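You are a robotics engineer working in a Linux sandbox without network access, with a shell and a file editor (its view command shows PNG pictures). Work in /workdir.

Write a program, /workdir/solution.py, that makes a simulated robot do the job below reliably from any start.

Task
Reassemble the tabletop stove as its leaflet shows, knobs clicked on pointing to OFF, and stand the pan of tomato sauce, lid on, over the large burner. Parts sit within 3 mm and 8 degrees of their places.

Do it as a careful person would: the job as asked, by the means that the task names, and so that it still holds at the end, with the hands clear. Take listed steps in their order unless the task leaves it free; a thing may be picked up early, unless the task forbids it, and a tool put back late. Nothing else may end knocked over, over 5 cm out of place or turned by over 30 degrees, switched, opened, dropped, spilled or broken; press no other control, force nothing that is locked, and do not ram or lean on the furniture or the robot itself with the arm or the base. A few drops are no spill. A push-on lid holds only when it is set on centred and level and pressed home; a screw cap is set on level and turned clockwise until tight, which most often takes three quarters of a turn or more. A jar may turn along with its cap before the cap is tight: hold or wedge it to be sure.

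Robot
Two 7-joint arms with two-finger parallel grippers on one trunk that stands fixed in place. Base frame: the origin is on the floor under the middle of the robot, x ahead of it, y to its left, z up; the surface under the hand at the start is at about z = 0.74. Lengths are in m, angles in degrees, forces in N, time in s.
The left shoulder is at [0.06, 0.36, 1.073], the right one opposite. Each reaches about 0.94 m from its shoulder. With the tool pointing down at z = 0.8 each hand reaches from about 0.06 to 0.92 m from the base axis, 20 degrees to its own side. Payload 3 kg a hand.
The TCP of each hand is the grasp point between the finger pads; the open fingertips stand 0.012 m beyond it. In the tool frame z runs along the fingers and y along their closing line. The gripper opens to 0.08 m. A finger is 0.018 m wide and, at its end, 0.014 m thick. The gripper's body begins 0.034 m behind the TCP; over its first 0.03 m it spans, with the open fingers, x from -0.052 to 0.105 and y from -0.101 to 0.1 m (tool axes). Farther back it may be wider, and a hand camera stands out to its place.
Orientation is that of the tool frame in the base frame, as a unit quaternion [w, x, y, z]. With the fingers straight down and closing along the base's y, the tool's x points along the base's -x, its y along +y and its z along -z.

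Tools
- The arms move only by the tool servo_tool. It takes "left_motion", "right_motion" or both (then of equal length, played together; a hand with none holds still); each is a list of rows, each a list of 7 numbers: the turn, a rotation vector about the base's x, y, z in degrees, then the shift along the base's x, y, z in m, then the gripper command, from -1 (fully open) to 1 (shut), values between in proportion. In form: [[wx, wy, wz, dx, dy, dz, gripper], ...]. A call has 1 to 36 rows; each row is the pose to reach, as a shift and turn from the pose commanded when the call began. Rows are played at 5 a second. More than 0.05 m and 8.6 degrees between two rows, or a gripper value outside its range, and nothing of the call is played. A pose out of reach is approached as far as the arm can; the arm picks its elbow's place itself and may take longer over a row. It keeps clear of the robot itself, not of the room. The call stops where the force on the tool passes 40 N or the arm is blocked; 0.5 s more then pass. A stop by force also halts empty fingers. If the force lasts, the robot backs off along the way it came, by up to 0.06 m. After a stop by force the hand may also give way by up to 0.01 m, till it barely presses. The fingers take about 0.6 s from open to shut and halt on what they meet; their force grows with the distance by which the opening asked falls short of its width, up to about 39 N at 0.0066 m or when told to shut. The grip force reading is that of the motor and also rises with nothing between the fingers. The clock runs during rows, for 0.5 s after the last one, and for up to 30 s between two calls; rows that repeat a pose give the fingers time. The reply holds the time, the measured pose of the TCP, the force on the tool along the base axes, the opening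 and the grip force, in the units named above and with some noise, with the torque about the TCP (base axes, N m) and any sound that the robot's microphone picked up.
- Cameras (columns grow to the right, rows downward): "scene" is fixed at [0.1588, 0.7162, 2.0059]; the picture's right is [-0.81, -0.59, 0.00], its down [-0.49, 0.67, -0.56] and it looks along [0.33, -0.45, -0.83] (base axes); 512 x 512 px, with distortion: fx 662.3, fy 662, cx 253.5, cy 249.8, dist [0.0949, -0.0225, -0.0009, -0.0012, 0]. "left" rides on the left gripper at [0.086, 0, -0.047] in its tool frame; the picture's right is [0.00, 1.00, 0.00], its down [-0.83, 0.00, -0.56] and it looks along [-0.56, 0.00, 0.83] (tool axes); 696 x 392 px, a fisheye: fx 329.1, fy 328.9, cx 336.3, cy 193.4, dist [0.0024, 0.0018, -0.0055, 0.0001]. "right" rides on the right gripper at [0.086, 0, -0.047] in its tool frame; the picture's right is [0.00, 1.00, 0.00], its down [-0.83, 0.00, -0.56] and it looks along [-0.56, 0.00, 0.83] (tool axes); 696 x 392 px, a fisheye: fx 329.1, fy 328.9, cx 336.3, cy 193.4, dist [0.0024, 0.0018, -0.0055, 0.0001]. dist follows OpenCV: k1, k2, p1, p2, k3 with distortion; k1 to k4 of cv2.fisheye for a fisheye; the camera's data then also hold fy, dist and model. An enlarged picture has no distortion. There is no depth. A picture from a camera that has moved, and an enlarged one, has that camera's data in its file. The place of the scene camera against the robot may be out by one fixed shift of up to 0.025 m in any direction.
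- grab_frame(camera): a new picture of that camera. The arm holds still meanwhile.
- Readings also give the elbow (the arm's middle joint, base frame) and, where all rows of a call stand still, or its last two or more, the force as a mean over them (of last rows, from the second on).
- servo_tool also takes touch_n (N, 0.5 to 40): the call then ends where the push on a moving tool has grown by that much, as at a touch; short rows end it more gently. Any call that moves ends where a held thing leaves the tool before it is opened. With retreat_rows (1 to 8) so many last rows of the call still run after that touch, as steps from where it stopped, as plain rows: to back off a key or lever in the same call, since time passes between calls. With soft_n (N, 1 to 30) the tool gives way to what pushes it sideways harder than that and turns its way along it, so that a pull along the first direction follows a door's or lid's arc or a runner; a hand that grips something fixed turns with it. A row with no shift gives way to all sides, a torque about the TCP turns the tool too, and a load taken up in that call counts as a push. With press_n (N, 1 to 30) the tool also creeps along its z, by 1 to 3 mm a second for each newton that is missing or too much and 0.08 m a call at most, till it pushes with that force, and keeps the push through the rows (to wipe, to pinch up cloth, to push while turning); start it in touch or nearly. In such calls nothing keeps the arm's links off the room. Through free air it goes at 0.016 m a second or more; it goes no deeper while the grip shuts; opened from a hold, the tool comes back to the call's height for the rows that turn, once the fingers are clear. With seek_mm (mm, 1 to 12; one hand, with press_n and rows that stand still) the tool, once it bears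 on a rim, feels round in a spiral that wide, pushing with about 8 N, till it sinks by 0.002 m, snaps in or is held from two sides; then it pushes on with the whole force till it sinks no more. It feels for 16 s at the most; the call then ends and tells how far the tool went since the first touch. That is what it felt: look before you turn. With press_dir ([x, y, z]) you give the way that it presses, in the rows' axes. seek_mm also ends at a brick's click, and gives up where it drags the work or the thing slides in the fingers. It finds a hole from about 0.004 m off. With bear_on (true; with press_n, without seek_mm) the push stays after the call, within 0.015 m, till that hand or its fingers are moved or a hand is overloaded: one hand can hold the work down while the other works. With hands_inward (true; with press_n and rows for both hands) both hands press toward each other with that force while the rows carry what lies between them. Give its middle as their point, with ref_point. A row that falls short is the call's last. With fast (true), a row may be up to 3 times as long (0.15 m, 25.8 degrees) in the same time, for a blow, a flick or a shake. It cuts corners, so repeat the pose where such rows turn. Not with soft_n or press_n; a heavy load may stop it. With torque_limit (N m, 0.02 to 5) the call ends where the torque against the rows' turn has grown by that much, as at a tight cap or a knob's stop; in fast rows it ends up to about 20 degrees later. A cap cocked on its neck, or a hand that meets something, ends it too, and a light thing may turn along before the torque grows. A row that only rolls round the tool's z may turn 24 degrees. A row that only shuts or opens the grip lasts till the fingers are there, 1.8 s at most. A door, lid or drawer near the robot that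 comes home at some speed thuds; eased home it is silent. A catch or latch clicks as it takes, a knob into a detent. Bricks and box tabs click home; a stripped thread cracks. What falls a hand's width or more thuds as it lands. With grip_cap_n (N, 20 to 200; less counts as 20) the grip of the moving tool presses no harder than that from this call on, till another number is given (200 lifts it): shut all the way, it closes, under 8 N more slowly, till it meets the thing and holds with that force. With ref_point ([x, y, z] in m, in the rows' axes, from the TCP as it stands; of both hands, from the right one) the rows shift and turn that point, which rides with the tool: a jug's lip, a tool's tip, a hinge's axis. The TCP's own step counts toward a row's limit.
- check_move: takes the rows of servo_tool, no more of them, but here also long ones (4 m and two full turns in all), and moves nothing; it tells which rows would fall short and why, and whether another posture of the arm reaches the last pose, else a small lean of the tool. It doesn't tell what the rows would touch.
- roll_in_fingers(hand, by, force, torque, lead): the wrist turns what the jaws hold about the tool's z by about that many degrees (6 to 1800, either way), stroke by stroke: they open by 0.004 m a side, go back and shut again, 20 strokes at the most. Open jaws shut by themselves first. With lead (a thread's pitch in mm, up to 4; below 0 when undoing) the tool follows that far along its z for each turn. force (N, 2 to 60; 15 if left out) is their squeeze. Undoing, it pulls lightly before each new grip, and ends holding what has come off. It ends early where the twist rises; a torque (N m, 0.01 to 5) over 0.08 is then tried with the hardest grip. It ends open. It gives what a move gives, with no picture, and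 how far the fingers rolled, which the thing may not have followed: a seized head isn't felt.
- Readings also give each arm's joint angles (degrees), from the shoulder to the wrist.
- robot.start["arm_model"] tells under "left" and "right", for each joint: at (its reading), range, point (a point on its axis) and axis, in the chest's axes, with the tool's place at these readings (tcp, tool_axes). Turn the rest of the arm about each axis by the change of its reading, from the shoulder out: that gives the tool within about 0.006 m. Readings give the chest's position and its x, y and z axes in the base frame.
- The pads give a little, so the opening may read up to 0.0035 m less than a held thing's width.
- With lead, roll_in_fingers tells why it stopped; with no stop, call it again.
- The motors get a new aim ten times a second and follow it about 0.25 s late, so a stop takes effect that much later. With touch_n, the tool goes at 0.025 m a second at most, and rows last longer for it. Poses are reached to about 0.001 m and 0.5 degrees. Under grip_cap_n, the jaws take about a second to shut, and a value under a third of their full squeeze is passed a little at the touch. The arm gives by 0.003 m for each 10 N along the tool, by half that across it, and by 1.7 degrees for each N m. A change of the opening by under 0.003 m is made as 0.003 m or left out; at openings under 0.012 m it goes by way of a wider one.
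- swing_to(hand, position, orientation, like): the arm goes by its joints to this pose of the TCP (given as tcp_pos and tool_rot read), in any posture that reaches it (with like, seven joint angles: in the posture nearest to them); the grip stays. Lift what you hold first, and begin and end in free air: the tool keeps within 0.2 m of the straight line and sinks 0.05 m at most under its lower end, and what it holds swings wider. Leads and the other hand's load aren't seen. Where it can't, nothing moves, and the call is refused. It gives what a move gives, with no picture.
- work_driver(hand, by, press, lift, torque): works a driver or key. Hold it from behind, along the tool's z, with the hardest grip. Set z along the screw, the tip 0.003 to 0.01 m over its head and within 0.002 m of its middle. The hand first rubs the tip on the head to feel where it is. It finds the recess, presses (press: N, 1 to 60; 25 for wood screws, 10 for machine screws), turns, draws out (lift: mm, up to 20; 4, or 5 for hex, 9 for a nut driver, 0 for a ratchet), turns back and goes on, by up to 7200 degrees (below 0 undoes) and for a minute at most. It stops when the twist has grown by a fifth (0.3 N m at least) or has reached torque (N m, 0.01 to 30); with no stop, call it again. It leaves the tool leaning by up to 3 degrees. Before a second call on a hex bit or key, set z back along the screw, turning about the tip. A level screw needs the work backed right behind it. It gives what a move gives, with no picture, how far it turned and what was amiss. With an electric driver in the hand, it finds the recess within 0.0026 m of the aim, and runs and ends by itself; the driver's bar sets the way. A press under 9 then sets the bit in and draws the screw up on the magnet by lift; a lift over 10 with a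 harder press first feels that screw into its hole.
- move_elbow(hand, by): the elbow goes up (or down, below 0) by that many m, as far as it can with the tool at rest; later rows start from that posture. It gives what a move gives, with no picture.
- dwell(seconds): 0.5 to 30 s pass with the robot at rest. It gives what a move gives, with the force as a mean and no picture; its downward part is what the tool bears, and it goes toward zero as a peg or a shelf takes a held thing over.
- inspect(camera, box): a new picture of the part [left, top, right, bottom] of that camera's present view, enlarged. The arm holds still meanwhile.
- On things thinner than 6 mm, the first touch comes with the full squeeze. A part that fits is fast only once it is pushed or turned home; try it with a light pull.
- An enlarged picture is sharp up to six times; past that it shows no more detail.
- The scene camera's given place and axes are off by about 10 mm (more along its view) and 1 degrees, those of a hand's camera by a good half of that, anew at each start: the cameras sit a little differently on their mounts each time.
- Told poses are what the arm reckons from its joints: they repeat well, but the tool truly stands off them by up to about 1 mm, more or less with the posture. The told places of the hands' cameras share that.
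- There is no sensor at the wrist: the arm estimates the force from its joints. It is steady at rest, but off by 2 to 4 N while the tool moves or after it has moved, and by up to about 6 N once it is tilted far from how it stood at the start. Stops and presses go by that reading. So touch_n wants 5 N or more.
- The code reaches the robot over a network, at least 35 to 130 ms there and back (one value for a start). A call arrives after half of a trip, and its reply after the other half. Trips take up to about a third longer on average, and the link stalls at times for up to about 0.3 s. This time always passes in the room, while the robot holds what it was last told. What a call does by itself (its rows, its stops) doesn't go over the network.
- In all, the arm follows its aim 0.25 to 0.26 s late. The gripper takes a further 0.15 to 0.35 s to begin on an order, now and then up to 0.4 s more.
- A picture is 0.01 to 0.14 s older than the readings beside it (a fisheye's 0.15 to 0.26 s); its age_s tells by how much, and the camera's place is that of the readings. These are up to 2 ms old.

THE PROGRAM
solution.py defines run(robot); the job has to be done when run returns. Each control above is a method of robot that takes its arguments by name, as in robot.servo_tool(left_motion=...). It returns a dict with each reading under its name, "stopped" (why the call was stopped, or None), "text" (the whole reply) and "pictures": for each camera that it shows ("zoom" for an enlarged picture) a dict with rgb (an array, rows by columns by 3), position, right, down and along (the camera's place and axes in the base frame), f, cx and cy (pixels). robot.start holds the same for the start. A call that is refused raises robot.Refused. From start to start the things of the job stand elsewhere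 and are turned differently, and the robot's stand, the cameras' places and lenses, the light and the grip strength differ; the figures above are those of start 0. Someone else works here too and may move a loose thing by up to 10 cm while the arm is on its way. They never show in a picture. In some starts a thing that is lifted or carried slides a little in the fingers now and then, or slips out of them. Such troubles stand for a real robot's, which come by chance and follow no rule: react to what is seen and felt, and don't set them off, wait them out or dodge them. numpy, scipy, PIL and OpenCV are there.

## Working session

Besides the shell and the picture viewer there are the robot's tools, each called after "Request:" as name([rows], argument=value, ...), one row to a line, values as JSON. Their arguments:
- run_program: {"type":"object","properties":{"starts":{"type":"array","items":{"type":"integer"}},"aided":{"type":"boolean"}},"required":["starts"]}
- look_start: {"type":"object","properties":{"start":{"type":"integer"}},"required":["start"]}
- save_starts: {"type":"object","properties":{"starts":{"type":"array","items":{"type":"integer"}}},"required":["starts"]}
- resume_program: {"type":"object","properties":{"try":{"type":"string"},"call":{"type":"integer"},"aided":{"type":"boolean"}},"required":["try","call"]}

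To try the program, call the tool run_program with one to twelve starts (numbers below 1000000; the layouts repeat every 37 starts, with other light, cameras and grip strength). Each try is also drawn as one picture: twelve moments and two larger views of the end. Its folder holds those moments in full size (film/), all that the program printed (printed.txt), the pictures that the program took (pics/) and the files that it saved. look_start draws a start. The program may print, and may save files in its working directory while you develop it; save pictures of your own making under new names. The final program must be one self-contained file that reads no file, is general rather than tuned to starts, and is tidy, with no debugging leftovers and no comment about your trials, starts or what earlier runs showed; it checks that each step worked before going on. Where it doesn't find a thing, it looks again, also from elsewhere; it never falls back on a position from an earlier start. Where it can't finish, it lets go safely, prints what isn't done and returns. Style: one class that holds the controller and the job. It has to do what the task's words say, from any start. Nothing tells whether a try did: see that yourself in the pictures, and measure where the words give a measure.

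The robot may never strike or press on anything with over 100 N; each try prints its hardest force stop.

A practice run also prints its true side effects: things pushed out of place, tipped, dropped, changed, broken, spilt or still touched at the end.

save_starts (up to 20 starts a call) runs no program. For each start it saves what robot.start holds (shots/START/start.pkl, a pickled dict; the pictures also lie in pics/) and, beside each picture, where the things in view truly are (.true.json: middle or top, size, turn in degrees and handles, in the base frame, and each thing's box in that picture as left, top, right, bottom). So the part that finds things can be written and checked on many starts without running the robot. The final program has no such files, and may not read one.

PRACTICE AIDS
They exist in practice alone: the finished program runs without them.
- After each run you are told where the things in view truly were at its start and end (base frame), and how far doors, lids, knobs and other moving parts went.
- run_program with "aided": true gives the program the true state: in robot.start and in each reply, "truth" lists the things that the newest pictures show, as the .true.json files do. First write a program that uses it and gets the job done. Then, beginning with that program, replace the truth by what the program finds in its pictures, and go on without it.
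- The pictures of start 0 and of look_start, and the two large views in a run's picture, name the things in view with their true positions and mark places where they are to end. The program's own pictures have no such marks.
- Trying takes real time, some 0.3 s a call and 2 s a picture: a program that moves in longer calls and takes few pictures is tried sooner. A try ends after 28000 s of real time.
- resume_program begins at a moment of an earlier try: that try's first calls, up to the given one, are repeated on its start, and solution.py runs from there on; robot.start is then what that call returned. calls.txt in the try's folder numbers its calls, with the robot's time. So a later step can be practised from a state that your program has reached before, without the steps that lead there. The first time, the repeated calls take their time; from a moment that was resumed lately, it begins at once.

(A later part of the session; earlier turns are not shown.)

```bash
cd /workdir && cat src/c_room.py src/d_find.py src/e_plan.py
```

```text
# ---------------------------------------------------------------- keeping clear

CELL = 2 * MM
MAP_CORNER, MAP_SHAPE = np.array([0.3, -0.72]), (395, 730)
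MARGINS = np.array([2, 4, 7, 11, 18]) * MM
COUNTER_Y, COUNTER_TOP, WALL_X = -0.675, 0.92, 1.07
LEAFLET_SLOPE, LEAFLET_HEIGHT, CLUTTER_HEIGHT = 2.15, 0.29, 0.025
TURN_STRETCHES = ((0, 1), (0.15, 0.85), (0.3, 0.7), (0.1, 0.6), (0.4, 0.9))


def footprints(shapes):
    """A map of the heights that the shapes reach."""
    heights = np.zeros(MAP_SHAPE, np.float32)
    pieces = [apply(pose, edges([solid], spacing=6 * MM)[0] if solid.radius else skin([solid], 1.0))
              for solids, pose in shapes for solid in solids]
    for piece in sorted(pieces, key=lambda points: points[:, 2].max()):
        corners = np.round((piece[:, 1::-1] - MAP_CORNER[::-1]) / CELL * 16).astype(np.int32)
        cv2.fillConvexPoly(heights, cv2.convexHull(corners), float(piece[:, 2].max()), shift=4)
    return heights


def relief(shapes, clutter):
    """Maps of the height of all that stands on and by the table, one grown by each of the margins."""
    x, y = MAP_CORNER[:, None, None] + CELL * np.indices(MAP_SHAPE)
    heights = np.max([footprints(shapes), (TABLE + clutter) * (clutter > 0), COUNTER_TOP * (y < COUNTER_Y), 2 * (x > WALL_X)], 0)
    cells = np.arange(-9, 10) * CELL
    return [cv2.dilate(heights.astype(np.float32), np.uint8(np.hypot(cells[:, None], cells) <= margin + 1e-6)) + 0.7 * margin
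            for margin in MARGINS]


def heights_under(heights, points):
    cells = np.clip(np.round((points[..., :2] - MAP_CORNER) / CELL).astype(int), 0, np.subtract(MAP_SHAPE, 1))
    return heights[cells[..., 0], cells[..., 1]]


def clearance(maps, poses, points):
    """For each pose, the widest margin that all its points keep; 0 if they keep none."""
    kept, left = np.zeros(len(poses)), np.arange(len(poses))
    for margin, heights in zip(MARGINS, maps):
        placed = apply(poses[left], points)
        left = left[(placed[..., 2] > heights_under(heights, placed)).all(1)]
        kept[left] = margin
    return kept


def routes(hand, start, goal, maps, points):
    """Ways between two stances: up, over everything, down. Each leg is an array of stances.

    The ways bow toward the shoulder by different amounts, and turn the hand over different stretches.
    """
    along = np.linspace(0, 1, 41)[:, None]
    for (early, late), bow in product(TURN_STRETCHES, (0, 0.05, 0.1, 0.17, 0.25, 0.33)):
        over = start + (goal - start) * np.c_[along, along, along, ramp(along, early, late), along]
        over[:, :2] -= bow * np.sin(np.pi * along) * unit(over[:, :2] - SHOULDERS[hand][:2])
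        placed = apply(frame_of(over), points)
        floor = np.maximum(heights_under(maps[-1], placed), TABLE + 0.015)
        needed = over[:, 2] + (floor - placed[..., 2]).max(1)
        over[:, 2] = np.linspace(max(start[2], needed.max()), max(goal[2], needed.max()), len(over))
        legs = [np.linspace(start, over[0], 5), over, np.linspace(over[-1], goal, 5)]
        slack = posture(hand, frame_of(np.vstack(legs))).slack
        short = min(0.5, slack[0], slack[-1]) - slack.min()
        cost = 10 * max(short, 0) + bow + 2 * max(needed.max() - 0.93, 0) + 0.1 * (1 - late + early)
        yield Record(legs=legs, cost=cost, reachable=slack.min() > min(-0.3, slack[0] - 0.1))


def best_route(*request):
    found = []
    for route in routes(*request):
        found.append(route)
        if len(found) % 6 == 0 and min(route.cost for route in found) < 0.5:
            break
    return min(found, key=lambda route: route.cost)


# ---------------------------------------------------------------- finding things

COLOURS = ("grey", "dark", "pale", "brass", "red")

# What gives each kind away from above: a ring of a colour, with its height and radii in mm.
LOOKS = {"tube": ("brass", 14, 0, 6), "knob": ("dark", 11, 0, 16), "stand": ("dark", 4, 53, 61),
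         "pan": ("red", 21, 0, 62), "lid": ("grey", 7, 62, 72),
         **{f"{size} crown": ("pale", 14, 8, r) for size, (r, _) in SIZES.items()},
         **{f"{size} cap": ("dark", 8, 0, r) for size, (r, _) in SIZES.items()}}
SYMMETRY = {"knob": 360, "stand": 90, "pan": 360, **{f"{size} crown": 360 for size in SIZES}}  # the others are round


def colours(values, wood):
    """From 0 to 1, how much of each colour a picture's values have, against those of the bare table."""
    bright, warm, red = np.moveaxis(values - wood, -1, 0)
    grey, dim, red = ramp(-warm, 0.15, 0.4), ramp(-bright, 0.35, 0.65), ramp(red, 0.35, 0.6)
    return dict(zip(COLOURS, (grey, grey * dim, grey * (1 - dim), ramp(warm, 0.12, 0.4) * (1 - red), red)))


def top_view(view, height, corner, shape, cell, shapes=()):
    """The picture laid out on a level plane, x down its rows, and how well it shows each place there."""
    points = np.dstack([*(np.reshape(corner, (2, 1, 1)) + cell * np.indices(shape)), np.full(shape, height)])
    hidden = np.zeros(view.image.shape[:2], np.uint8)
    for solids, pose, rim in [*((*shape, 7) for shape in shapes), (view.fingers, view.hand, 41)]:
        own = np.zeros_like(hidden)
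        for solid in solids:
            cv2.fillConvexPoly(own, cv2.convexHull(project(view, apply(pose, edges([solid])[0])).astype(np.int32)), 1)
        hidden |= cv2.dilate(own, np.ones((rim, rim)))
    pixels = project(view, points).astype(np.float32)
    shown = in_picture(view, pixels) & (cv2.remap(hidden, pixels[..., 0], pixels[..., 1], cv2.INTER_NEAREST) == 0)
    steepness = unit(view.camera[:3, 3] - points)[..., 2]
    values = sample(view, points, 0.5 * cell / pixel_size(view, np.r_[view.camera[:2, 3], height]))
    return values, (shown * (steepness > 0.35) * steepness ** 4).astype(np.float32)


def spot_stove(view):
    """The likeliest pose of the stove in a view: a pale top with three dark burners on the wood."""
    cell, corner, height = 5 * MM, np.array([0.2, -0.65]), TABLE + STOVE_HEIGHT
    image, shown = top_view(view, height, corner, (160, 230), cell)
    image[shown == 0] = np.median(image[shown > 0], 0)
    grid = np.dstack([*(np.indices((111, 111)) - 55) * cell, np.zeros((111, 111))])
    best = Record(score=-1)
    for yaw in np.arange(-45, 46, 3):
        x, y, _ = np.moveaxis(apply(frame(yaw=-yaw), grid), -1, 0) / MM
        beyond = np.maximum(abs(x) - 105, abs(y) - 220)
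        burner = np.min([np.hypot(x - BURNER_X, y - at) for _, at in SIZES.values()], 0)
        patterns = [(1, beyond > 0, beyond < 35), (0, np.digitize(burner, (23, 52)), beyond < -5)]
        score = sum(cv2.matchTemplate(np.ascontiguousarray(image[..., channel]), pattern.astype(np.float32),
                                      cv2.TM_CCOEFF_NORMED, mask=mask.astype(np.float32)).clip(-1, 1)
                    for channel, pattern, mask in patterns)
        peak = np.unravel_index(np.nan_to_num(score, nan=-1).argmax(), score.shape)
        if score[peak] > best.score:
            best = Record(score=score[peak], pose=frame(*corner + cell * np.add(peak, 55), height, yaw))
    return best


def table_colours(view, height, shapes):
    """Maps of the colours that a view shows at a height over the table, and of how well it shows them."""
    values, shown = top_view(view, TABLE + height, MAP_CORNER, MAP_SHAPE, CELL, shapes)
    seen = values[shown > 0]
    counts, bins = np.histogram(seen[:, 1], np.arange(0.5, 1.5, 0.05))
    wood = np.median(seen[abs(seen[:, 1] - bins[counts.argmax()]) < 0.15], 0)
    return colours(values, wood), shown


def hints(views, kind, shapes, count):
    """The places on the table that look most like a kind of part, with their scores from 0 to 1."""
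    colour, height, inner, outer = LOOKS[kind]
    maps = [table_colours(view, height * MM, shapes) for view in views]
    shown = sum(weights for _, weights in maps)
    likeness = sum(found[colour] * weights for found, weights in maps) / (shown + 1e-6)
    around = max(outer + 10, 36)
    cells = np.arange(-around, around + 1, CELL / MM)
    radius = np.hypot(cells[:, None], cells)
    score, found = np.zeros(MAP_SHAPE, np.float32), []
    for weight, low, high in ((1, inner, outer), (-2, outer + 2, around), (-0.7, inner - 10, inner - 2)):
        kernel = ((low <= radius) & (radius <= high)).astype(np.float32)
        kernel /= max(kernel.sum(), 1)
        score += weight * cv2.filter2D(likeness, -1, kernel) / np.maximum(cv2.filter2D(np.sign(shown), -1, kernel), 0.6)
    for _ in range(count):
        peak = np.unravel_index(score.argmax(), score.shape)
        if score[peak] > 0.2:
            found.append((score[peak], MAP_CORNER + CELL * np.array(peak)))
        cv2.circle(score, peak[::-1], int((outer + 6) * MM / CELL), 0, -1)
    return found


def clutter(views, shapes):
    """A map of the heights of whatever else is on the table.

    Small things are taken to be low; large ones, like a leaflet, to lean back from their near edge.
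    """
    maps = [table_colours(view, 4 * MM, shapes) for view in views]
    foreign = np.array([np.where(shown > 0, found["grey"] + found["brass"] + found["red"], np.nan) for found, shown in maps])
    y = MAP_CORNER[1] + CELL * np.arange(MAP_SHAPE[1])
    taken = np.uint8((np.fmin.reduce(foreign) > 0.5) & (y > COUNTER_Y + 0.03))
    taken = cv2.morphologyEx(taken, cv2.MORPH_OPEN, np.ones((3, 3)))
    large = cv2.morphologyEx(cv2.morphologyEx(taken, cv2.MORPH_CLOSE, np.ones((7, 7))), cv2.MORPH_OPEN, np.ones((25, 50)))
    depth = np.cumsum(np.maximum.accumulate(large), axis=0) * CELL
    return np.maximum(taken * CLUTTER_HEIGHT, np.minimum(depth * LEAFLET_SLOPE, LEAFLET_HEIGHT))


def settle(views, kind, pose, others, reach=8 * MM):
    """Fit a part that stands within reach of a pose, however it is turned."""
    solids = SHAPES[kind]
    round_part = [solid for solid in solids if solid.radius]
    pose = best_shift(views, round_part, pose, reach, others)
    if kind in SYMMETRY:
        pose = fit(views, round_part, pose, others=others, reaches=(2.5, 1.5)).pose
        pose = best_turn(views, solids, pose, np.arange(0, SYMMETRY[kind], 2 if kind == "pan" else 5), others)
    return fit(views, solids, pose, others=others)


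def best_views(views, point, shapes, count=3):
    """The nearest of the views that show a point."""
    def shows(view):
        eye = view.camera[:3, 3]
        return in_picture(view, project(view, point)) and all(
            first_hit(solids, apply(inv(pose), eye), apply(inv(pose), point[None]))[0] > norm(point - eye)
            for solids, pose in [(view.fingers, view.hand), *shapes])
    return sorted(filter(shows, views), key=lambda view: norm(point - view.camera[:3, 3]))[:count]


# ---------------------------------------------------------------- choosing grips

HOVER = 0.07
FINGER_PLAY = 8 * MM  # how much wider than a part the fingers come down
STOPOVERS = [(0.42, 0.12), (0.42, -0.02), (0.42, -0.16), (0.4, 0.26), (0.38, -0.3)]
PITCHES = (-8, -4, 0, 4, 8, 12, 16, 20, 25, 30, 35, 40)


def grips(width, low, yaws=(0,), cost=0.0, pitches=PITCHES, at=(0, 0), stiff=1.0, lead=0):
    """Ways to hold a part: the hand's poses in the part's frame, and what each costs.

    The fingers close on a width at a spot given by radius and bearing, their lowest corner low above
    the part's underside. The stiffer the grip, the less the hand likes to lean; when it does, it
    bears on the part up to lead nearer to that corner. These lengths are in mm.
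    """
    yaw, pitch = (np.ravel(values) for values in np.meshgrid(yaws, pitches))
    lean = np.sin(np.radians(pitch))
    tip = frame(at[0] * MM, 0, (low + (9 - lead * abs(lean)) * abs(lean)) * MM, yaw, pitch)
    return Record(width=width * MM, poses=frame(yaw=at[1]) @ tip @ frame(-lead * MM * lean, 0, 12 * MM),
                  cost=cost + stiff * ((pitch - 3) / 25) ** 2)


def crown_grips(r):
    """Best is a grip that shows the fork to the camera, and none may pinch the fork's side."""
    beside = np.arange(-50, 51, 10)
    return [grips(2 * r, 2, beside), grips(2 * r, 2, beside + 180, cost=1.5),
            grips(2 * r, 1.5, np.arange(125, 236, 5), cost=3, pitches=(28, 31, 34, 37), lead=-6)]


GRIPS = {
    "tube": [grips(14, 14.5, lead=10)],
    **{f"{size} crown": crown_grips(r) for size, (r, _) in SIZES.items()},
    **{f"{size} cap": [grips(2 * r, 1.5, stiff=2, lead=10)] for size, (r, _) in SIZES.items()},
    "knob": [grips(11.2, 13.7, (0, 180)), grips(28.5, 13.7, (-90, 90), cost=3)],
    "stand": [grips(6, 40.5, (180,), at=(40, 45)), grips(6, 40.5, (0,), cost=0.5, at=(40, 45))],
    "pan": [grips(20, 16, pitches=(33,), at=(92, 0), stiff=0)],
    "lid": [grips(27.5, 23)],
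}


def raised(pose, height):
    return frame(z=height) @ pose


def effort(hand, poses, width, maps):
    """What it costs to have the open hand at these poses, infinite where it cannot be, and its yaw there."""
    arm, lifted = posture(hand, poses), posture(hand, raised(poses, HOVER))
    slack = np.minimum(arm.slack, lifted.slack)
    able = (slack > 0) & (abs(arm.yaw - lifted.yaw) < 1)
    able[able] = clearance(maps, frame(*arm.wrist[able].T), skin([ring(45, (-45, 0))], 0.02)) > 0
    room = clearance(maps, poses[able], skin(hand_shape(width + FINGER_PLAY), 4 * MM))
    sight = clearance(maps, poses[able], np.linspace(MOUNT[:3, 3], (-0.035, 0, 0.01), 12))
    cost = np.full(slack.shape, np.inf)
    cost[able] = np.where(room > 0, 3 * MM / (room + 1e-9), np.inf) + 1.5 * (sight == 0)
    return cost + np.maximum(2 - slack, 0) ** 2 / 3, arm.yaw


def load_points(kind, hold, gap):
    """Points that cover a hand and the part that it holds."""
    return np.vstack([skin(hand_shape(gap), 6 * MM), apply(hold, skin(SHAPES[kind], 6 * MM))])


def plan_carry(kind, origin, target, maps):
    """The best way to take a part from one pose to another in one grip: the hand and its two poses."""
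    turns = frame(yaw=np.arange(0, 360, SYMMETRY.get(kind, 10)))
    options = []
    for hand, ways in product(HANDS, GRIPS[kind]):
        takes, puts = (pose @ turns @ ways.poses[:, None] for pose in (origin, target))
        (take, take_yaw), (put, put_yaw) = (effort(hand, poses, ways.width, maps) for poses in (takes, puts))
        cost = ways.cost[:, None, None] + take[:, :, None] + put[:, None] + abs(take_yaw[:, :, None] - put_yaw[:, None]) / 200
        cost += norm(target[:3, 3] - origin[:3, 3])
        for way, i, j in zip(*np.unravel_index(np.argsort(cost, None)[:4], cost.shape)):
            options.append(Record(cost=cost[way, i, j], hand=hand, width=ways.width, take=takes[way, i],
                                  origin=origin, target=target @ turns[j] @ inv(turns[i]), put=puts[way, j]))
    for option in sorted((option for option in options if option.cost < np.inf), key=lambda option: option.cost):
        ends = [stance_for(option.hand, raised(pose, 0.03)) for pose in (option.take, option.put)]
        if best_route(option.hand, *ends, maps, load_points(kind, inv(option.take) @ origin, option.width)).reachable:
            return option
    return Record(cost=np.inf)


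def plan_stopover(kind, origin, target, spots, maps):
    """The best carry to one of the spots from where one more carry gets the part to its target."""
    best = Record(cost=np.inf)
    for spot in spots:
        second = plan_carry(kind, spot, target, maps)
        if second.cost < best.cost:
            first = plan_carry(kind, origin, spot, maps)
            if first.cost + second.cost < best.cost:
                best = Record(**{**vars(first), "cost": first.cost + second.cost})
    return best


def handle_turn(pan, maps):
    """By how much the pan had best be turned where it stands for a hand to take it."""
    turns, (ways,) = np.arange(-60, 61, 3), GRIPS["pan"]
    poses = pan @ frame(yaw=turns) @ ways.poses[0]
    cost = np.min([effort(hand, poses, ways.width, maps)[0] for hand in HANDS], 0) + abs(turns) / 60 + 0.8 * (turns != 0)
    return turns[cost.argmin()] if cost.min() < np.inf else 0


def plan_swing(pan, turn, maps, maps_with_pan):
    """The best way to push the pan's handle round by an angle with shut fingers: the hand and its poses."""
    side = np.sign(turn)
    radius, slant, pitch = (np.ravel(values) for values in np.meshgrid(
        np.arange(90, 165, 10) * MM, np.arange(-50, 51, 10), np.arange(1, 41, 3)))
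    # The fingers' lowest edge passes 8 mm under the handle's top, 4 mm clear of its side.
    clear = (13 + 14 * abs(np.sin(np.radians(slant))) + 8 * np.tan(np.radians(pitch))) * MM
    ways = frame(radius, -side * clear, 33 * MM, side * 90 + slant, pitch) @ frame(-9 * MM, 0, 12 * MM)
    poses = pan @ frame(yaw=np.linspace(0, turn + 2 * side, 6)) @ ways[:, None]
    best = Record(cost=np.inf)
    for hand in HANDS:
        cost, yaw = effort(hand, poses, -FINGER_PLAY, maps)
        cost = cost.max(1) + 15 * (0.16 - radius) + abs(slant) / 40 + pitch / 50
        cost[abs(np.diff(yaw)).max(1) > 90] = np.inf
        cost[clearance(maps_with_pan, raised(poses[:, 0], 8 * MM), skin(hand_shape(0), 4 * MM)) == 0] = np.inf
        if cost.min() < best.cost:
            best = Record(cost=cost.min(), hand=hand, poses=poses[cost.argmin()])
    return best
```

```bash
cd /workdir && cat src/f_job.py
```

```text
# ---------------------------------------------------------------- the job

PARKED = {"left": (0.36, 0.58, 1.05, 0, 0), "right": (0.36, -0.56, 1.07, 0, 0)}
LOOKOUTS = {"right": [(0.5, -0.12), (0.76, -0.12), (0.73, -0.4), (0.44, -0.42)],
            "left": [(0.46, 0.3), (0.74, 0.38), (0.76, 0.1)]}
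LOOKOUT_HEIGHT = 0.99
OPEN = 0.08
KIT = [*["tube", "knob", "stand"] * 3, "pan", "lid", *(f"{size} {name}" for size in SIZES for name in ("crown", "cap"))]
HANDLE_BEARING = 110  # of the pan on the stove, as the leaflet draws it
PAN_SEAT = 52  # mm over the stove's top
STOPOVER_COST = 1.0
SETBACKS = 6  # how many a step may have
ARM_GIVE = 0.3 * MM  # for each newton


class Trouble(Exception):
    """A step did not work out."""


class StoveJob:
    """Drives the two arms through the steps of the leaflet."""

    def __init__(self, robot):
        self.robot = robot
        self.readings = dict(robot.start)
        self.grip = {hand: OPEN for hand in HANDS}
        self.mount = {hand: MOUNT for hand in HANDS}
        self.stove = Record(kind="stove", pose=None, place=None)
        self.parts = [Record(kind=kind, pose=None, place=None) for kind in KIT]
        self.clutter = np.zeros(MAP_SHAPE)
        self.hand = "right"
        self.held = None
        self.sounds = ""
        self.doing = "finding the parts"

    # ------------------------------------------------------------ moving the working hand

    def pose(self, hand=None):
        hand = hand or self.hand
        w, x, y, z = self.readings[f"{hand}_tool_rot"]
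        pose = frame(*self.readings[f"{hand}_tcp_pos"])
        pose[:3, :3] = Rotation.from_quat([x, y, z, w]).as_matrix() * [-1, 1, -1]
        return pose

    def gap(self):
        return self.readings[f"{self.hand}_finger_gap"]

    def push(self):
        return self.readings[f"{self.hand}_contact_force"][2]

    def use(self, hand):
        """Go on with this hand, once the other is parked."""
        other = HANDS[hand == "left"]
        if norm(self.pose(other)[:3, 3] - PARKED[other][:3]) > 0.02:
            self.hand = other
            self.travel(frame(*PARKED[other]))
        self.hand = hand

    def play(self, poses, **guards):
        """Play one row for each pose. Gives the reply."""
        start = self.pose()
        command = float(np.clip(1 - 2 * self.grip[self.hand] / OPEN, -1, 1))
        turns = Rotation.from_matrix(poses[:, :3, :3] @ start[:3, :3].T).as_rotvec(degrees=True)
        rows = [[*row, command] for row in np.c_[turns, poses[:, :3, 3] - start[:3, 3]].tolist()]
        reply = self.robot.servo_tool(**{f"{self.hand}_motion": rows}, **guards)
        self.readings.update(reply)
        self.sounds += str(reply.get("heard", ""))
        if reply["stopped"] or reply.get("heard"): log("   !", reply["stopped"], reply.get("heard"))  # dbg
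        return reply

    def follow(self, leg, pace=1.0, rest=0):
        """Move through a run of stances, easing in and out, then rest for some rows."""
        steps = np.diff(leg, axis=0)
        rows = np.maximum(norm(steps[:, :3], axis=1) / 0.045, norm(steps[:, 3:], axis=1) / 7) * 1.3 / pace
        rows = np.r_[0, np.cumsum(rows + 1e-9)]
        for start, end in pairwise(np.linspace(0, rows[-1], int(rows[-1] // 30) + 2)):
            time = np.linspace(0, 1, int(end - start) + 2)[1:]
            reached = start + (end - start) * np.r_[time - 0.3 * np.sin(2 * np.pi * time) / (2 * np.pi), np.ones(rest)]
            stances = np.column_stack([np.interp(reached, rows, column) for column in leg.T])
            reply = self.play(frame_of(stances))
            self.feel_hold()
            miss = twist_of(inv(frame_of(stances[-1])) @ self.pose())
            if norm(miss[:3]) > 3 * MM: log("   miss", (miss[:3] / MM).round(1), np.degrees(miss[3:]).round(1))  # dbg
            if reply["stopped"] and (norm(miss[:3]) > 5 * MM or norm(miss[3:]) > np.radians(3)):
                raise Trouble(f"the {self.hand} arm was stopped: {reply['stopped']}")

    def move(self, pose, pace=1.0, rest=0):
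        """Move straight to a pose nearby."""
        start, goal = stance_of(self.pose()), stance_of(pose)
        goal[3] = start[3] + wrap(goal[3] - start[3])
        self.follow(np.array([start, goal]), pace, rest)

    def travel(self, pose, pace=1.0, rest=0):
        """Bring the hand, with what it holds, to a pose by a way that is clear."""
        points = skin(hand_shape(max(self.gap(), self.grip[self.hand])), 6 * MM)
        if self.held:
            points = load_points(self.held.part.kind, self.held.pose, self.gap())
        ends = [stance_for(self.hand, end) for end in (self.pose(), pose)]
        route = best_route(self.hand, *ends, self.obstacles(), points)
        legs = [leg for leg in route.legs if abs(leg[-1] - leg[0]).max() > 3 * MM] or route.legs[-1:]
        for leg in legs:
            self.follow(leg, pace, rest if leg is legs[-1] else 0)

    def lower(self, pose, step, touch, press=0.0):
        """Sink to a pose, lining up over it first, and press that far past it for a moment.

        A touch ends the move. Gives how far above the pose the hand has stayed.
        """
        start, goal, free = stance_of(self.pose()), stance_of(pose), self.push()
        goal[3] = start[3] + wrap(goal[3] - start[3])
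        count = int(np.clip((start[2] - goal[2] + press) / step + 1, 3, 34))
        stances = np.tile(goal, (count + 1, 1))
        stances[0] = (start + goal) / 2
        stances[:, 2] = np.r_[np.linspace(start[2], goal[2] - press, count + 1)[1:], goal[2] - press]
        touched = self.play(frame_of(stances), touch_n=touch)["stopped"]
        self.feel_hold()
        short, push = self.pose()[2, 3] - goal[2], self.push() - free
        log("   short", round(short / MM, 1), "off", ((self.pose() - pose)[:2, 3] / MM).round(1), "push", round(push, 1))  # dbg
        if not touched and short + press > 2 * MM:
            self.play(np.tile(raised(self.pose(), short + press - 0.5 * MM), (2, 1, 1)))
            log("   eased", round((self.pose()[2, 3] - goal[2]) / MM, 1), round(self.push() - free, 1))  # dbg
        return short

    def set_grip(self, gap):
        self.grip[self.hand] = gap
        self.play(np.tile(self.pose(), (3, 1, 1)))

    def feel_hold(self):
        if self.held and (self.gap() < self.held.gap - 3 * MM or "left the tool" in str(self.readings["stopped"])):
            kind, self.held = self.held.part.kind, None
            raise Trouble(f"the {kind} slipped out of the fingers")

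    def scene(self, *without):
        """The shapes and poses of all things that stand somewhere."""
        return [(SHAPES[thing.kind], thing.pose) for thing in [self.stove, *self.parts]
                if thing.pose is not None and not any(thing is other for other in without)]

    def around(self, point, *without):
        """The things that may hide a point from a camera nearby."""
        return [(solids, pose) for solids, pose in self.scene(*without) if solids is STOVE or norm(pose[:3, 3] - point) < 0.22]

    def obstacles(self, *without):
        return relief(self.scene(*without), self.clutter)

    # ------------------------------------------------------------ looking

    def look(self, points=None):
        """A picture from the hand's camera: its whole view, or enlarged round some points."""
        hand, pose = self.hand, self.pose()
        if points is None:
            picture = self.robot.grab_frame(camera=hand)["pictures"][hand]
        else:
            whole = view_of(self.robot.start["pictures"][hand], pose, self.mount[hand], 0)
            size = np.array(whole.image.shape[1::-1])
            pixels = np.clip(project(whole, points), 0, size)
            half = int(np.clip(np.ptp(pixels, axis=0).max() / 2 + 15, 58, size[1] // 2))
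            middle = np.clip((pixels.min(0) + pixels.max(0)) / 2, half, size - half).astype(int)
            picture = self.robot.inspect(camera=hand, box=np.r_[middle - half, middle + half].tolist())["pictures"]["zoom"]
        return view_of(picture, pose, self.mount[hand], self.gap())

    def facing(self, point, distance, yaw, pitch=0.0):
        """The pose of the hand whose camera looks straight at a point."""
        turned = frame(yaw=yaw, pitch=pitch)
        return frame(*point - apply(turned @ self.mount[self.hand], np.array([0, 0, distance]))) @ turned

    def calibrate(self):
        """Measure how the hand's camera sits on its mount, and where the stove is, from views of the stove."""
        side = 1 if self.hand == "left" else -1
        views, fits = [], []
        for y, distance, yaw, pitch in ((-0.07, 0.22, -20, 0), (0.09, 0.2, -20, 25), (0.07, 0.22, 55, 0),
                                        (0.12, 0.2, -100, 0), (0.0, 0.22, -190, 12), (0.07, 0.32, -110, 0)):
            point = apply(self.stove.pose, np.array([-0.01, side * y, 0]))
            self.travel(self.facing(point, distance, side * yaw, pitch), rest=2)
            view = self.look(point + 0.12 * np.vstack([np.eye(3)[:2], -np.eye(3)[:2]]))
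            guess = best_shift([view], FITTINGS, self.stove.pose, 0.02)
            found = fit([view], FITTINGS, guess, (0.01, 0.01, 0.01, 1, 1, 3), reaches=(5, 4, 2.5, 1.5, 1, 0.7, 0.5))
            if found.found > 0.45:
                views.append(view)
                fits.append(found)
        if len(views) < 4:
            raise Trouble(f"the {self.hand} camera cannot make out the stove")
        correction, pose, error = calibrate(views, fits)
        self.mount[self.hand] = self.mount[self.hand] @ correction
        self.stove.pose = frame(*stance_of(pose)[:4])
        log(self.hand, "calibrated", show(pose), round(error, 2), [round(f.found, 2) for f in fits])  # dbg

    def survey(self):
        """Find the stove, the parts and whatever else is on the table."""
        views = []
        for hand, lookouts in LOOKOUTS.items():
            self.use(hand)
            own = []
            for x, y in lookouts:
                self.travel(frame(x, y, LOOKOUT_HEIGHT), rest=2)
                own.append(self.look())
            if self.stove.pose is None:
                self.stove.pose = spot_stove(own[0]).pose
            self.calibrate()
            for view in own:
                view.camera = view.hand @ self.mount[hand]
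            views += own
        self.detect(views)
        self.clutter = clutter(views, self.scene())

    def missing(self):
        return [part for part in self.parts if part.pose is None and not (self.held and self.held.part is part)]

    def detect(self, views):
        """Look for the missing parts on the table."""
        known, candidates = self.scene(), []
        for kind in {part.kind for part in self.missing()}:
            for score, spot in hints(views, kind, known, 2 + KIT.count(kind)):
                near = best_views(views, np.r_[spot, TABLE + LOOKS[kind][1] * MM], known)
                if near:
                    found = settle(near, kind, frame(*spot, TABLE), known)
                    candidates.append(Record(kind=kind, pose=found.pose, found=found.found, score=score * found.found ** 2))
        for candidate in sorted(candidates, key=lambda candidate: -candidate.score):
            wanted = [part for part in self.missing() if part.kind == candidate.kind]
            apart = all(norm(pose[:3, 3] - candidate.pose[:3, 3]) > 0.02 for _, pose in self.scene())
            if wanted and apart and candidate.found > 0.5:
                wanted[0].pose = frame(*candidate.pose[:2, 3], TABLE, stance_of(candidate.pose)[3])
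                self.clutter[cv2.dilate(footprints([(SHAPES[candidate.kind], candidate.pose)]), np.ones((21, 21))) > 0] = 0
                log("found", candidate.kind, show(candidate.pose), round(candidate.found, 2), round(candidate.score, 2))  # dbg

    def notice(self, view):
        """Tell whether a loose part that the view should show has gone from its place."""
        for part in self.parts:
            if part.pose is not None and not part.place and norm(part.pose[:3, 3] - view.camera[:3, 3]) < 0.3:
                others = self.around(part.pose[:3, 3], part)
                if best_views([view], part.pose[:3, 3] + (0, 0, 0.01), others):
                    found = fit([view], SHAPES[part.kind], part.pose, others=others, reaches=(2.5, 1.5, 1))
                    if found.points > 40 and found.found < 0.4:
                        log("   gone", part.kind, found.points, round(found.found, 2))  # dbg
                        part.pose = None
        return bool(self.missing())

    def search(self):
        """Look for the missing parts: first from where the hand is, then from all the lookouts."""
        here = stance_of(self.pose())
        stations = [(self.hand, frame(*here[:2], max(here[2], 0.93), here[3], here[4]))]
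        for hand in sorted(HANDS, key=lambda hand: hand != self.hand):
            spots = sorted(LOOKOUTS[hand], key=lambda spot: norm(here[:2] - spot))
            stations += [(hand, frame(*spot, LOOKOUT_HEIGHT)) for spot in spots]
        views = []
        for hand, pose in stations:
            if self.missing():
                self.use(hand)
                self.grip[hand] = OPEN
                self.travel(pose, rest=2)
                views.append(self.look())
                self.detect(views)
        if self.missing():
            raise Trouble("cannot find the " + " and the ".join(part.kind for part in self.missing()))

    # ------------------------------------------------------------ handling a part

    def approach(self, part, hand, pose, gap):
        """Bring a hand over its pose at a part and see that the part is there. Gives the view."""
        self.use(hand)
        self.grip[hand] = gap
        self.travel(raised(pose, HOVER), rest=2)
        view = self.look()
        if self.notice(view):
            raise Trouble("something has been moved")
        found = fit([view], SHAPES[part.kind], part.pose, others=self.around(part.pose[:3, 3], part))
        log("   above", show(found.pose), round(found.found, 2), found.points)  # dbg
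        if found.found < 0.4:
            part.pose = None
            raise Trouble(f"the {part.kind} is not where it was")
        part.pose = found.pose
        return view

    def take(self, part, plan):
        """Pick a part up."""
        solids, grasp = SHAPES[part.kind], inv(plan.origin) @ plan.take
        views = [self.approach(part, plan.hand, plan.take, plan.width + FINGER_PLAY)]
        others = self.around(part.pose[:3, 3], part)
        if self.lower(part.pose @ grasp, 5 * MM, 9) > 3 * MM:
            raise Trouble(f"the hand met something on its way down to the {part.kind}")
        views.append(self.look(apply(part.pose, skin(solids, 0.02))))
        near = fit(views[1:], solids, part.pose, others=others)
        if near.points > 40 and near.found < 0.5:
            part.pose = None
            raise Trouble(f"the {part.kind} is not between the fingers")
        part.pose = fit(views, solids, part.pose, (2 * MM, 2 * MM, 2 * MM, 0.3, 0.3, 5), others).pose
        log("   close", show(part.pose), round(near.found, 2), near.points, "off", (twist_of(inv(self.pose()) @ part.pose @ grasp)[:3] / MM).round(1))  # dbg
        if norm((part.pose @ grasp - self.pose())[:3, 3]) > 0.8 * MM:
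            self.move(part.pose @ grasp)
        hold = inv(self.pose()) @ part.pose
        hold[1, 3] = inv(grasp)[1, 3]
        self.set_grip(0)
        log("   gap", self.gap(), "of", plan.width)  # dbg
        if abs(self.gap() - plan.width) > 4 * MM:
            raise Trouble(f"the fingers did not close on the {part.kind}")
        self.held = Record(part=part, pose=hold, gap=self.gap(), origin=part.pose, pace=0.45 if part.kind == "pan" else 0.9)
        part.pose = None
        self.move(raised(self.pose(), 0.02), self.held.pace / 3)

    def look_at_load(self, *also):
        """Look at the held part, and at some points near it, and measure how it sits in the fingers."""
        solids = SHAPES[self.held.part.kind]
        view = self.look(np.vstack([apply(self.pose() @ self.held.pose, skin(solids, 0.02)), *also]))
        found = fit([view], solids, view.hand @ self.held.pose, IN_HAND, pivot=view.hand)
        change = twist_of(inv(view.hand) @ found.pose @ inv(self.held.pose)); log("   hold", (change[:3] / MM).round(1), np.degrees(change[3:]).round(1), round(found.found, 2), found.points)  # dbg
        self.held.pose = inv(view.hand) @ found.pose
        view.fingers = view.fingers + placed(solids, self.held.pose)
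        return view

    def marks(self, place):
        return apply(place.base.pose, skin(place.marks, 0.02))

    def measure_base(self, place, views):
        """Measure where the thing stands that a place is on, if the views show enough of it."""
        base, target = place.base, place.base.pose @ place.pose
        others = self.around(target[:3, 3], base)
        found = fit(views, place.marks, base.pose, (2 * MM, 2 * MM, 1 * MM, 0.05, 0.05, 0.2), others, pivot=target)
        log("   base", ((found.pose @ place.pose - target)[:3, 3] / MM).round(1), round(found.found, 2), found.points)  # dbg
        if found.points < 60:
            return
        if found.found < 0.35:
            raise Trouble(f"the place for the {place.kind} is not where it was")
        for part in self.parts:
            if part.place and base is self.stove:
                part.pose = found.pose @ inv(base.pose) @ part.pose
        base.pose = found.pose

    def hand_for(self, target):
        """The pose of the hand that has the held part at a target."""
        turned = frame(0, 0, 0, *stance_of(target @ inv(self.held.pose))[3:])
        return frame(*target[:3, 3] - apply(turned, self.held.pose[:3, 3])) @ turned

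    def let_go(self):
        """Open the fingers a little and rise clear of what was between them."""
        if self.held:
            self.held.part.pose, self.held = self.pose() @ self.held.pose, None
        self.set_grip(self.gap() + FINGER_PLAY)
        self.move(raised(self.pose(), 0.02), 0.2)
        self.move(raised(self.pose(), HOVER - 0.02), rest=2)

    def set_down(self, spot):
        """Stand the held part on a free spot and let go."""
        part = self.held.part
        self.travel(raised(self.hand_for(spot), 0.012), self.held.pace, rest=2)
        self.look_at_load()
        if self.lower(self.hand_for(spot), 1.5 * MM, 9, 1.5 * MM) > 8 * MM:
            raise Trouble(f"something is in the way of the {part.kind}")
        self.let_go()
        part.pose = frame(*part.pose[:2, 3], spot[2, 3], stance_of(part.pose)[3])

    def slide_in(self, goal):
        """Lower the held part into its place; if it catches on a rim, try again and then feel for the way in."""
        for attempt in range(3):
            if self.lower(goal, 1.5 * MM, 12, 1 * MM) < 3 * MM:
                return
            if attempt == 1:
                self.play(np.tile(self.pose(), (3, 1, 1)), press_n=9, seek_mm=2.5, press_dir=[0, 0, -1])
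            self.move(raised(self.pose(), 3 * MM), 0.2)
        raise Trouble(f"the {self.held.part.kind} does not go into its place")

    def click_on(self, goal):
        """Push the held knob home, no harder than it takes to hear it snap."""
        for force in (20, 26, 32):
            if "snap" not in self.sounds:
                self.lower(goal, 1.5 * MM, force, (force + 10) * ARM_GIVE)
        if "snap" not in self.sounds:
            raise Trouble("the knob does not click on")

    def put(self, place, target):
        """Set the held part into its place and let go."""
        part, seat, views, self.sounds = self.held.part, inv(place.base.pose) @ target, [], ""
        self.travel(raised(self.hand_for(target), place.depth + 0.04), self.held.pace, rest=2)
        views.append(self.look_at_load(self.marks(place)))
        self.measure_base(place, views)
        self.move(raised(self.hand_for(place.base.pose @ seat), place.depth + 0.005), self.held.pace / 3, rest=2)
        views.append(self.look_at_load(self.marks(place)))
        self.measure_base(place, views)
        goal = self.hand_for(place.base.pose @ seat)
        self.slide_in(goal)
        if part.kind == "knob":
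            self.click_on(goal)
        self.let_go()
        self.check(part, place, seat)

    def check(self, part, place, seat):
        """See whether a part sits in its place, and if so count it as fitted."""
        solids = SHAPES[part.kind]
        view = self.look(np.vstack([apply(part.pose, skin(solids, 0.02)), self.marks(place)]))
        self.measure_base(place, [view])
        target = place.base.pose @ seat
        found = fit([view], solids, target, (3 * MM, 3 * MM, 0.5 * MM, 2, 2, 5), self.around(target[:3, 3], part))
        error = twist_of(inv(target) @ found.pose)
        log("   CHECK", part.kind, (error[:3] / MM).round(1), np.degrees(error[3:]).round(1), round(found.found, 2), found.points)  # dbg
        part.pose = found.pose
        if found.found < 0.4 or norm(error[:3]) > 2 * MM or norm(error[3:]) > np.radians(4.5):
            raise Trouble(f"the {part.kind} does not sit right")
        part.place, place.part = place, part

    def turn_handle(self, pan):
        """Push the pan's handle round till a hand can take it."""
        maps = self.obstacles(pan)
        turn = handle_turn(pan.pose, maps)
        while turn:
            plan = plan_swing(pan.pose, turn, maps, self.obstacles())
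            log("swing", show(pan.pose), turn, round(plan.cost, 1))  # dbg
            if plan.cost < np.inf:
                break
            turn -= 3 * np.sign(turn)
        else:
            return False
        sweep = inv(pan.pose) @ plan.poses
        self.approach(pan, plan.hand, plan.poses[0], 0)
        sweep = stance_for(self.hand, pan.pose @ sweep)
        if self.lower(frame_of(sweep[0]), 5 * MM, 9) > 3 * MM:
            raise Trouble("the hand met something on its way down to the pan's handle")
        self.follow(sweep, 0.2)
        self.follow(np.array([sweep[-1], (sweep[-1] + sweep[-2]) / 2]), 0.2)
        self.move(raised(self.pose(), HOVER), 0.5, rest=2)
        guess, pan.pose = pan.pose @ frame(yaw=turn), None
        found = settle([self.look()], "pan", guess, self.scene(), 0.02)
        log("   swung", show(found.pose), "guess", show(guess), round(found.found, 2), found.points)  # dbg
        if found.found < 0.4:
            raise Trouble("the pan is not where it should be")
        pan.pose = found.pose
        return True

    # ------------------------------------------------------------ the steps

    def leaflet(self):
        """The leaflet's steps one by one, each as the places that it fills.

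        A place lies on a base and is known by marks on it; its part slides in over a depth.
        """
        def on_stove(kind, size, height, depth, yaw=0):
            x, marks = (SPINDLE_X, SPINDLES) if kind == "knob" else (BURNER_X, BURNERS)
            return Record(kind=kind, base=self.stove, marks=marks[size], depth=depth * MM, part=None,
                          pose=frame(x * MM, SIZES[size][1] * MM, height * MM, yaw))

        def on_part(kind, below, height, depth):
            return Record(kind=kind, base=below.part, marks=SHAPES[below.kind], depth=depth * MM, part=None, pose=frame(z=height * MM))

        yield (tubes := [on_stove("tube", size, 3.8, 12) for size in SIZES])
        crowns = [on_stove(f"{size} crown", size, 16, 18) for size in SIZES]
        for crown, tube in zip(crowns, tubes):
            crown.pose[:2, 3] = (crown.pose + inv(self.stove.pose) @ tube.part.pose)[:2, 3] / 2
        yield crowns
        yield [on_part(f"{size} cap", crown, 15, 4) for size, crown in zip(SIZES, crowns)]
        yield [on_stove("knob", size, 2, 12) for size in SIZES]
        yield [on_stove("stand", size, 0.3, 5) for size in SIZES]
        yield [pan := on_stove("pan", "large", PAN_SEAT, 3, HANDLE_BEARING)]
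        yield [on_part("lid", pan, 39.8, 5)]

    def free_spots(self, part, yaws):
        """Where a part can stand for a while: on the table or, the pan, over the middle burner."""
        spots = [(x, y, TABLE) for x, y in STOPOVERS]
        if part.kind == "pan":
            spots.append(apply(self.stove.pose, np.array([BURNER_X, 0, PAN_SEAT]) * MM))
        spots = np.array([frame(*spot, yaw) for spot in spots for yaw in yaws])
        return spots[clearance(self.obstacles(part), raised(spots, 0.02), skin(SHAPES[part.kind], 6 * MM)) == MARGINS[-1]]

    def choose(self, places):
        """Which part to carry next, to which place (none for a stopover), and how."""
        parts = [part for part in self.parts if not part.place and any(part.kind == place.kind for place in places)]
        plans = np.full((len(parts), len(places)), Record(cost=np.inf))
        for i, part in enumerate(parts):
            maps = self.obstacles(part)
            for j, place in enumerate(places):
                if place.kind == part.kind:
                    plans[i, j] = plan_carry(part.kind, part.pose, place.base.pose @ place.pose, maps)
        cost = np.array([[min(plan.cost, 20) + 100 * (part.kind != place.kind) for plan, place in zip(row, places)]
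                         for row, part in zip(plans, parts)])
        i, j = min(zip(*linear_sum_assignment(cost)), key=lambda at: cost[at] + (getattr(plans[at], "hand", None) != self.hand))
        part, place, plan = parts[i], places[j], plans[i, j]
        if plan.cost > 5:
            target = place.base.pose @ place.pose
            turns = (0, -15, -30) if part.kind == "pan" else (0, 45, -45) if "crown" in part.kind else (0,)
            spots = self.free_spots(part, np.add(turns, stance_of(target)[3]))
            other = plan_stopover(part.kind, part.pose, target, spots, self.obstacles(part))
            if other.cost + STOPOVER_COST < plan.cost:
                place, plan = None, other
        if plan.cost == np.inf:
            raise Trouble(f"there is no way to carry the {part.kind}")
        log(f"{self.readings['time_s']:.0f}s", part.kind, show(part.pose), "->", "place" if place else "stopover", plan.hand, stance_of(plan.take)[3:].round(), stance_of(plan.put).round(3), round(plan.cost, 1))  # dbg
        return part, place, plan

    def free_hand(self):
        """After a setback: stand whatever is still held on a free spot, and rise clear."""
        if self.held:
            part, maps = self.held.part, self.obstacles()
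            spots = self.free_spots(part, stance_of(self.pose() @ self.held.pose)[3] + np.arange(0, 360, 30))
            spots = np.array([self.held.origin, *spots])
            cost, yaw = effort(self.hand, spots @ inv(self.held.pose), self.gap(), maps)
            cost += abs(yaw - stance_for(self.hand, self.pose())[3]) / 200 + norm(spots[:, :3, 3] - self.pose()[:3, 3], axis=1)
            self.move(raised(self.pose(), 0.02), 0.2)
            self.set_down(spots[cost.argmin()])
        elif self.pose()[2, 3] < LOOKOUT_HEIGHT - HOVER:
            self.let_go()

    def advance(self, places):
        """Make one move toward filling the places."""
        self.search()
        if places[0].kind == "pan" and self.turn_handle(next(part for part in self.parts if part.kind == "pan")):
            return
        part, place, plan = self.choose(places)
        if place and part.kind == "pan":
            self.use(plan.hand)
            self.travel(raised(plan.put, 0.02), rest=2)
            self.measure_base(place, [self.look(self.marks(place))])
            plan.target = place.base.pose @ place.pose
        self.take(part, plan)
        if place:
            self.put(place, plan.target)
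        else:
            self.set_down(plan.target)

    def run(self):
        self.survey()
        for step in self.leaflet():
            setbacks, troubled = 0, False
            while places := [place for place in step if not place.part]:
                try:
                    if troubled:
                        self.free_hand()
                    troubled = False
                    self.advance(places)
                except Trouble as trouble:
                    log("TROUBLE", trouble)  # dbg
                    setbacks, troubled = setbacks + 1, True
                    if setbacks > SETBACKS:
                        raise
        self.travel(frame(*PARKED[self.hand]))


def run(robot):
    StoveJob(robot).run()
```

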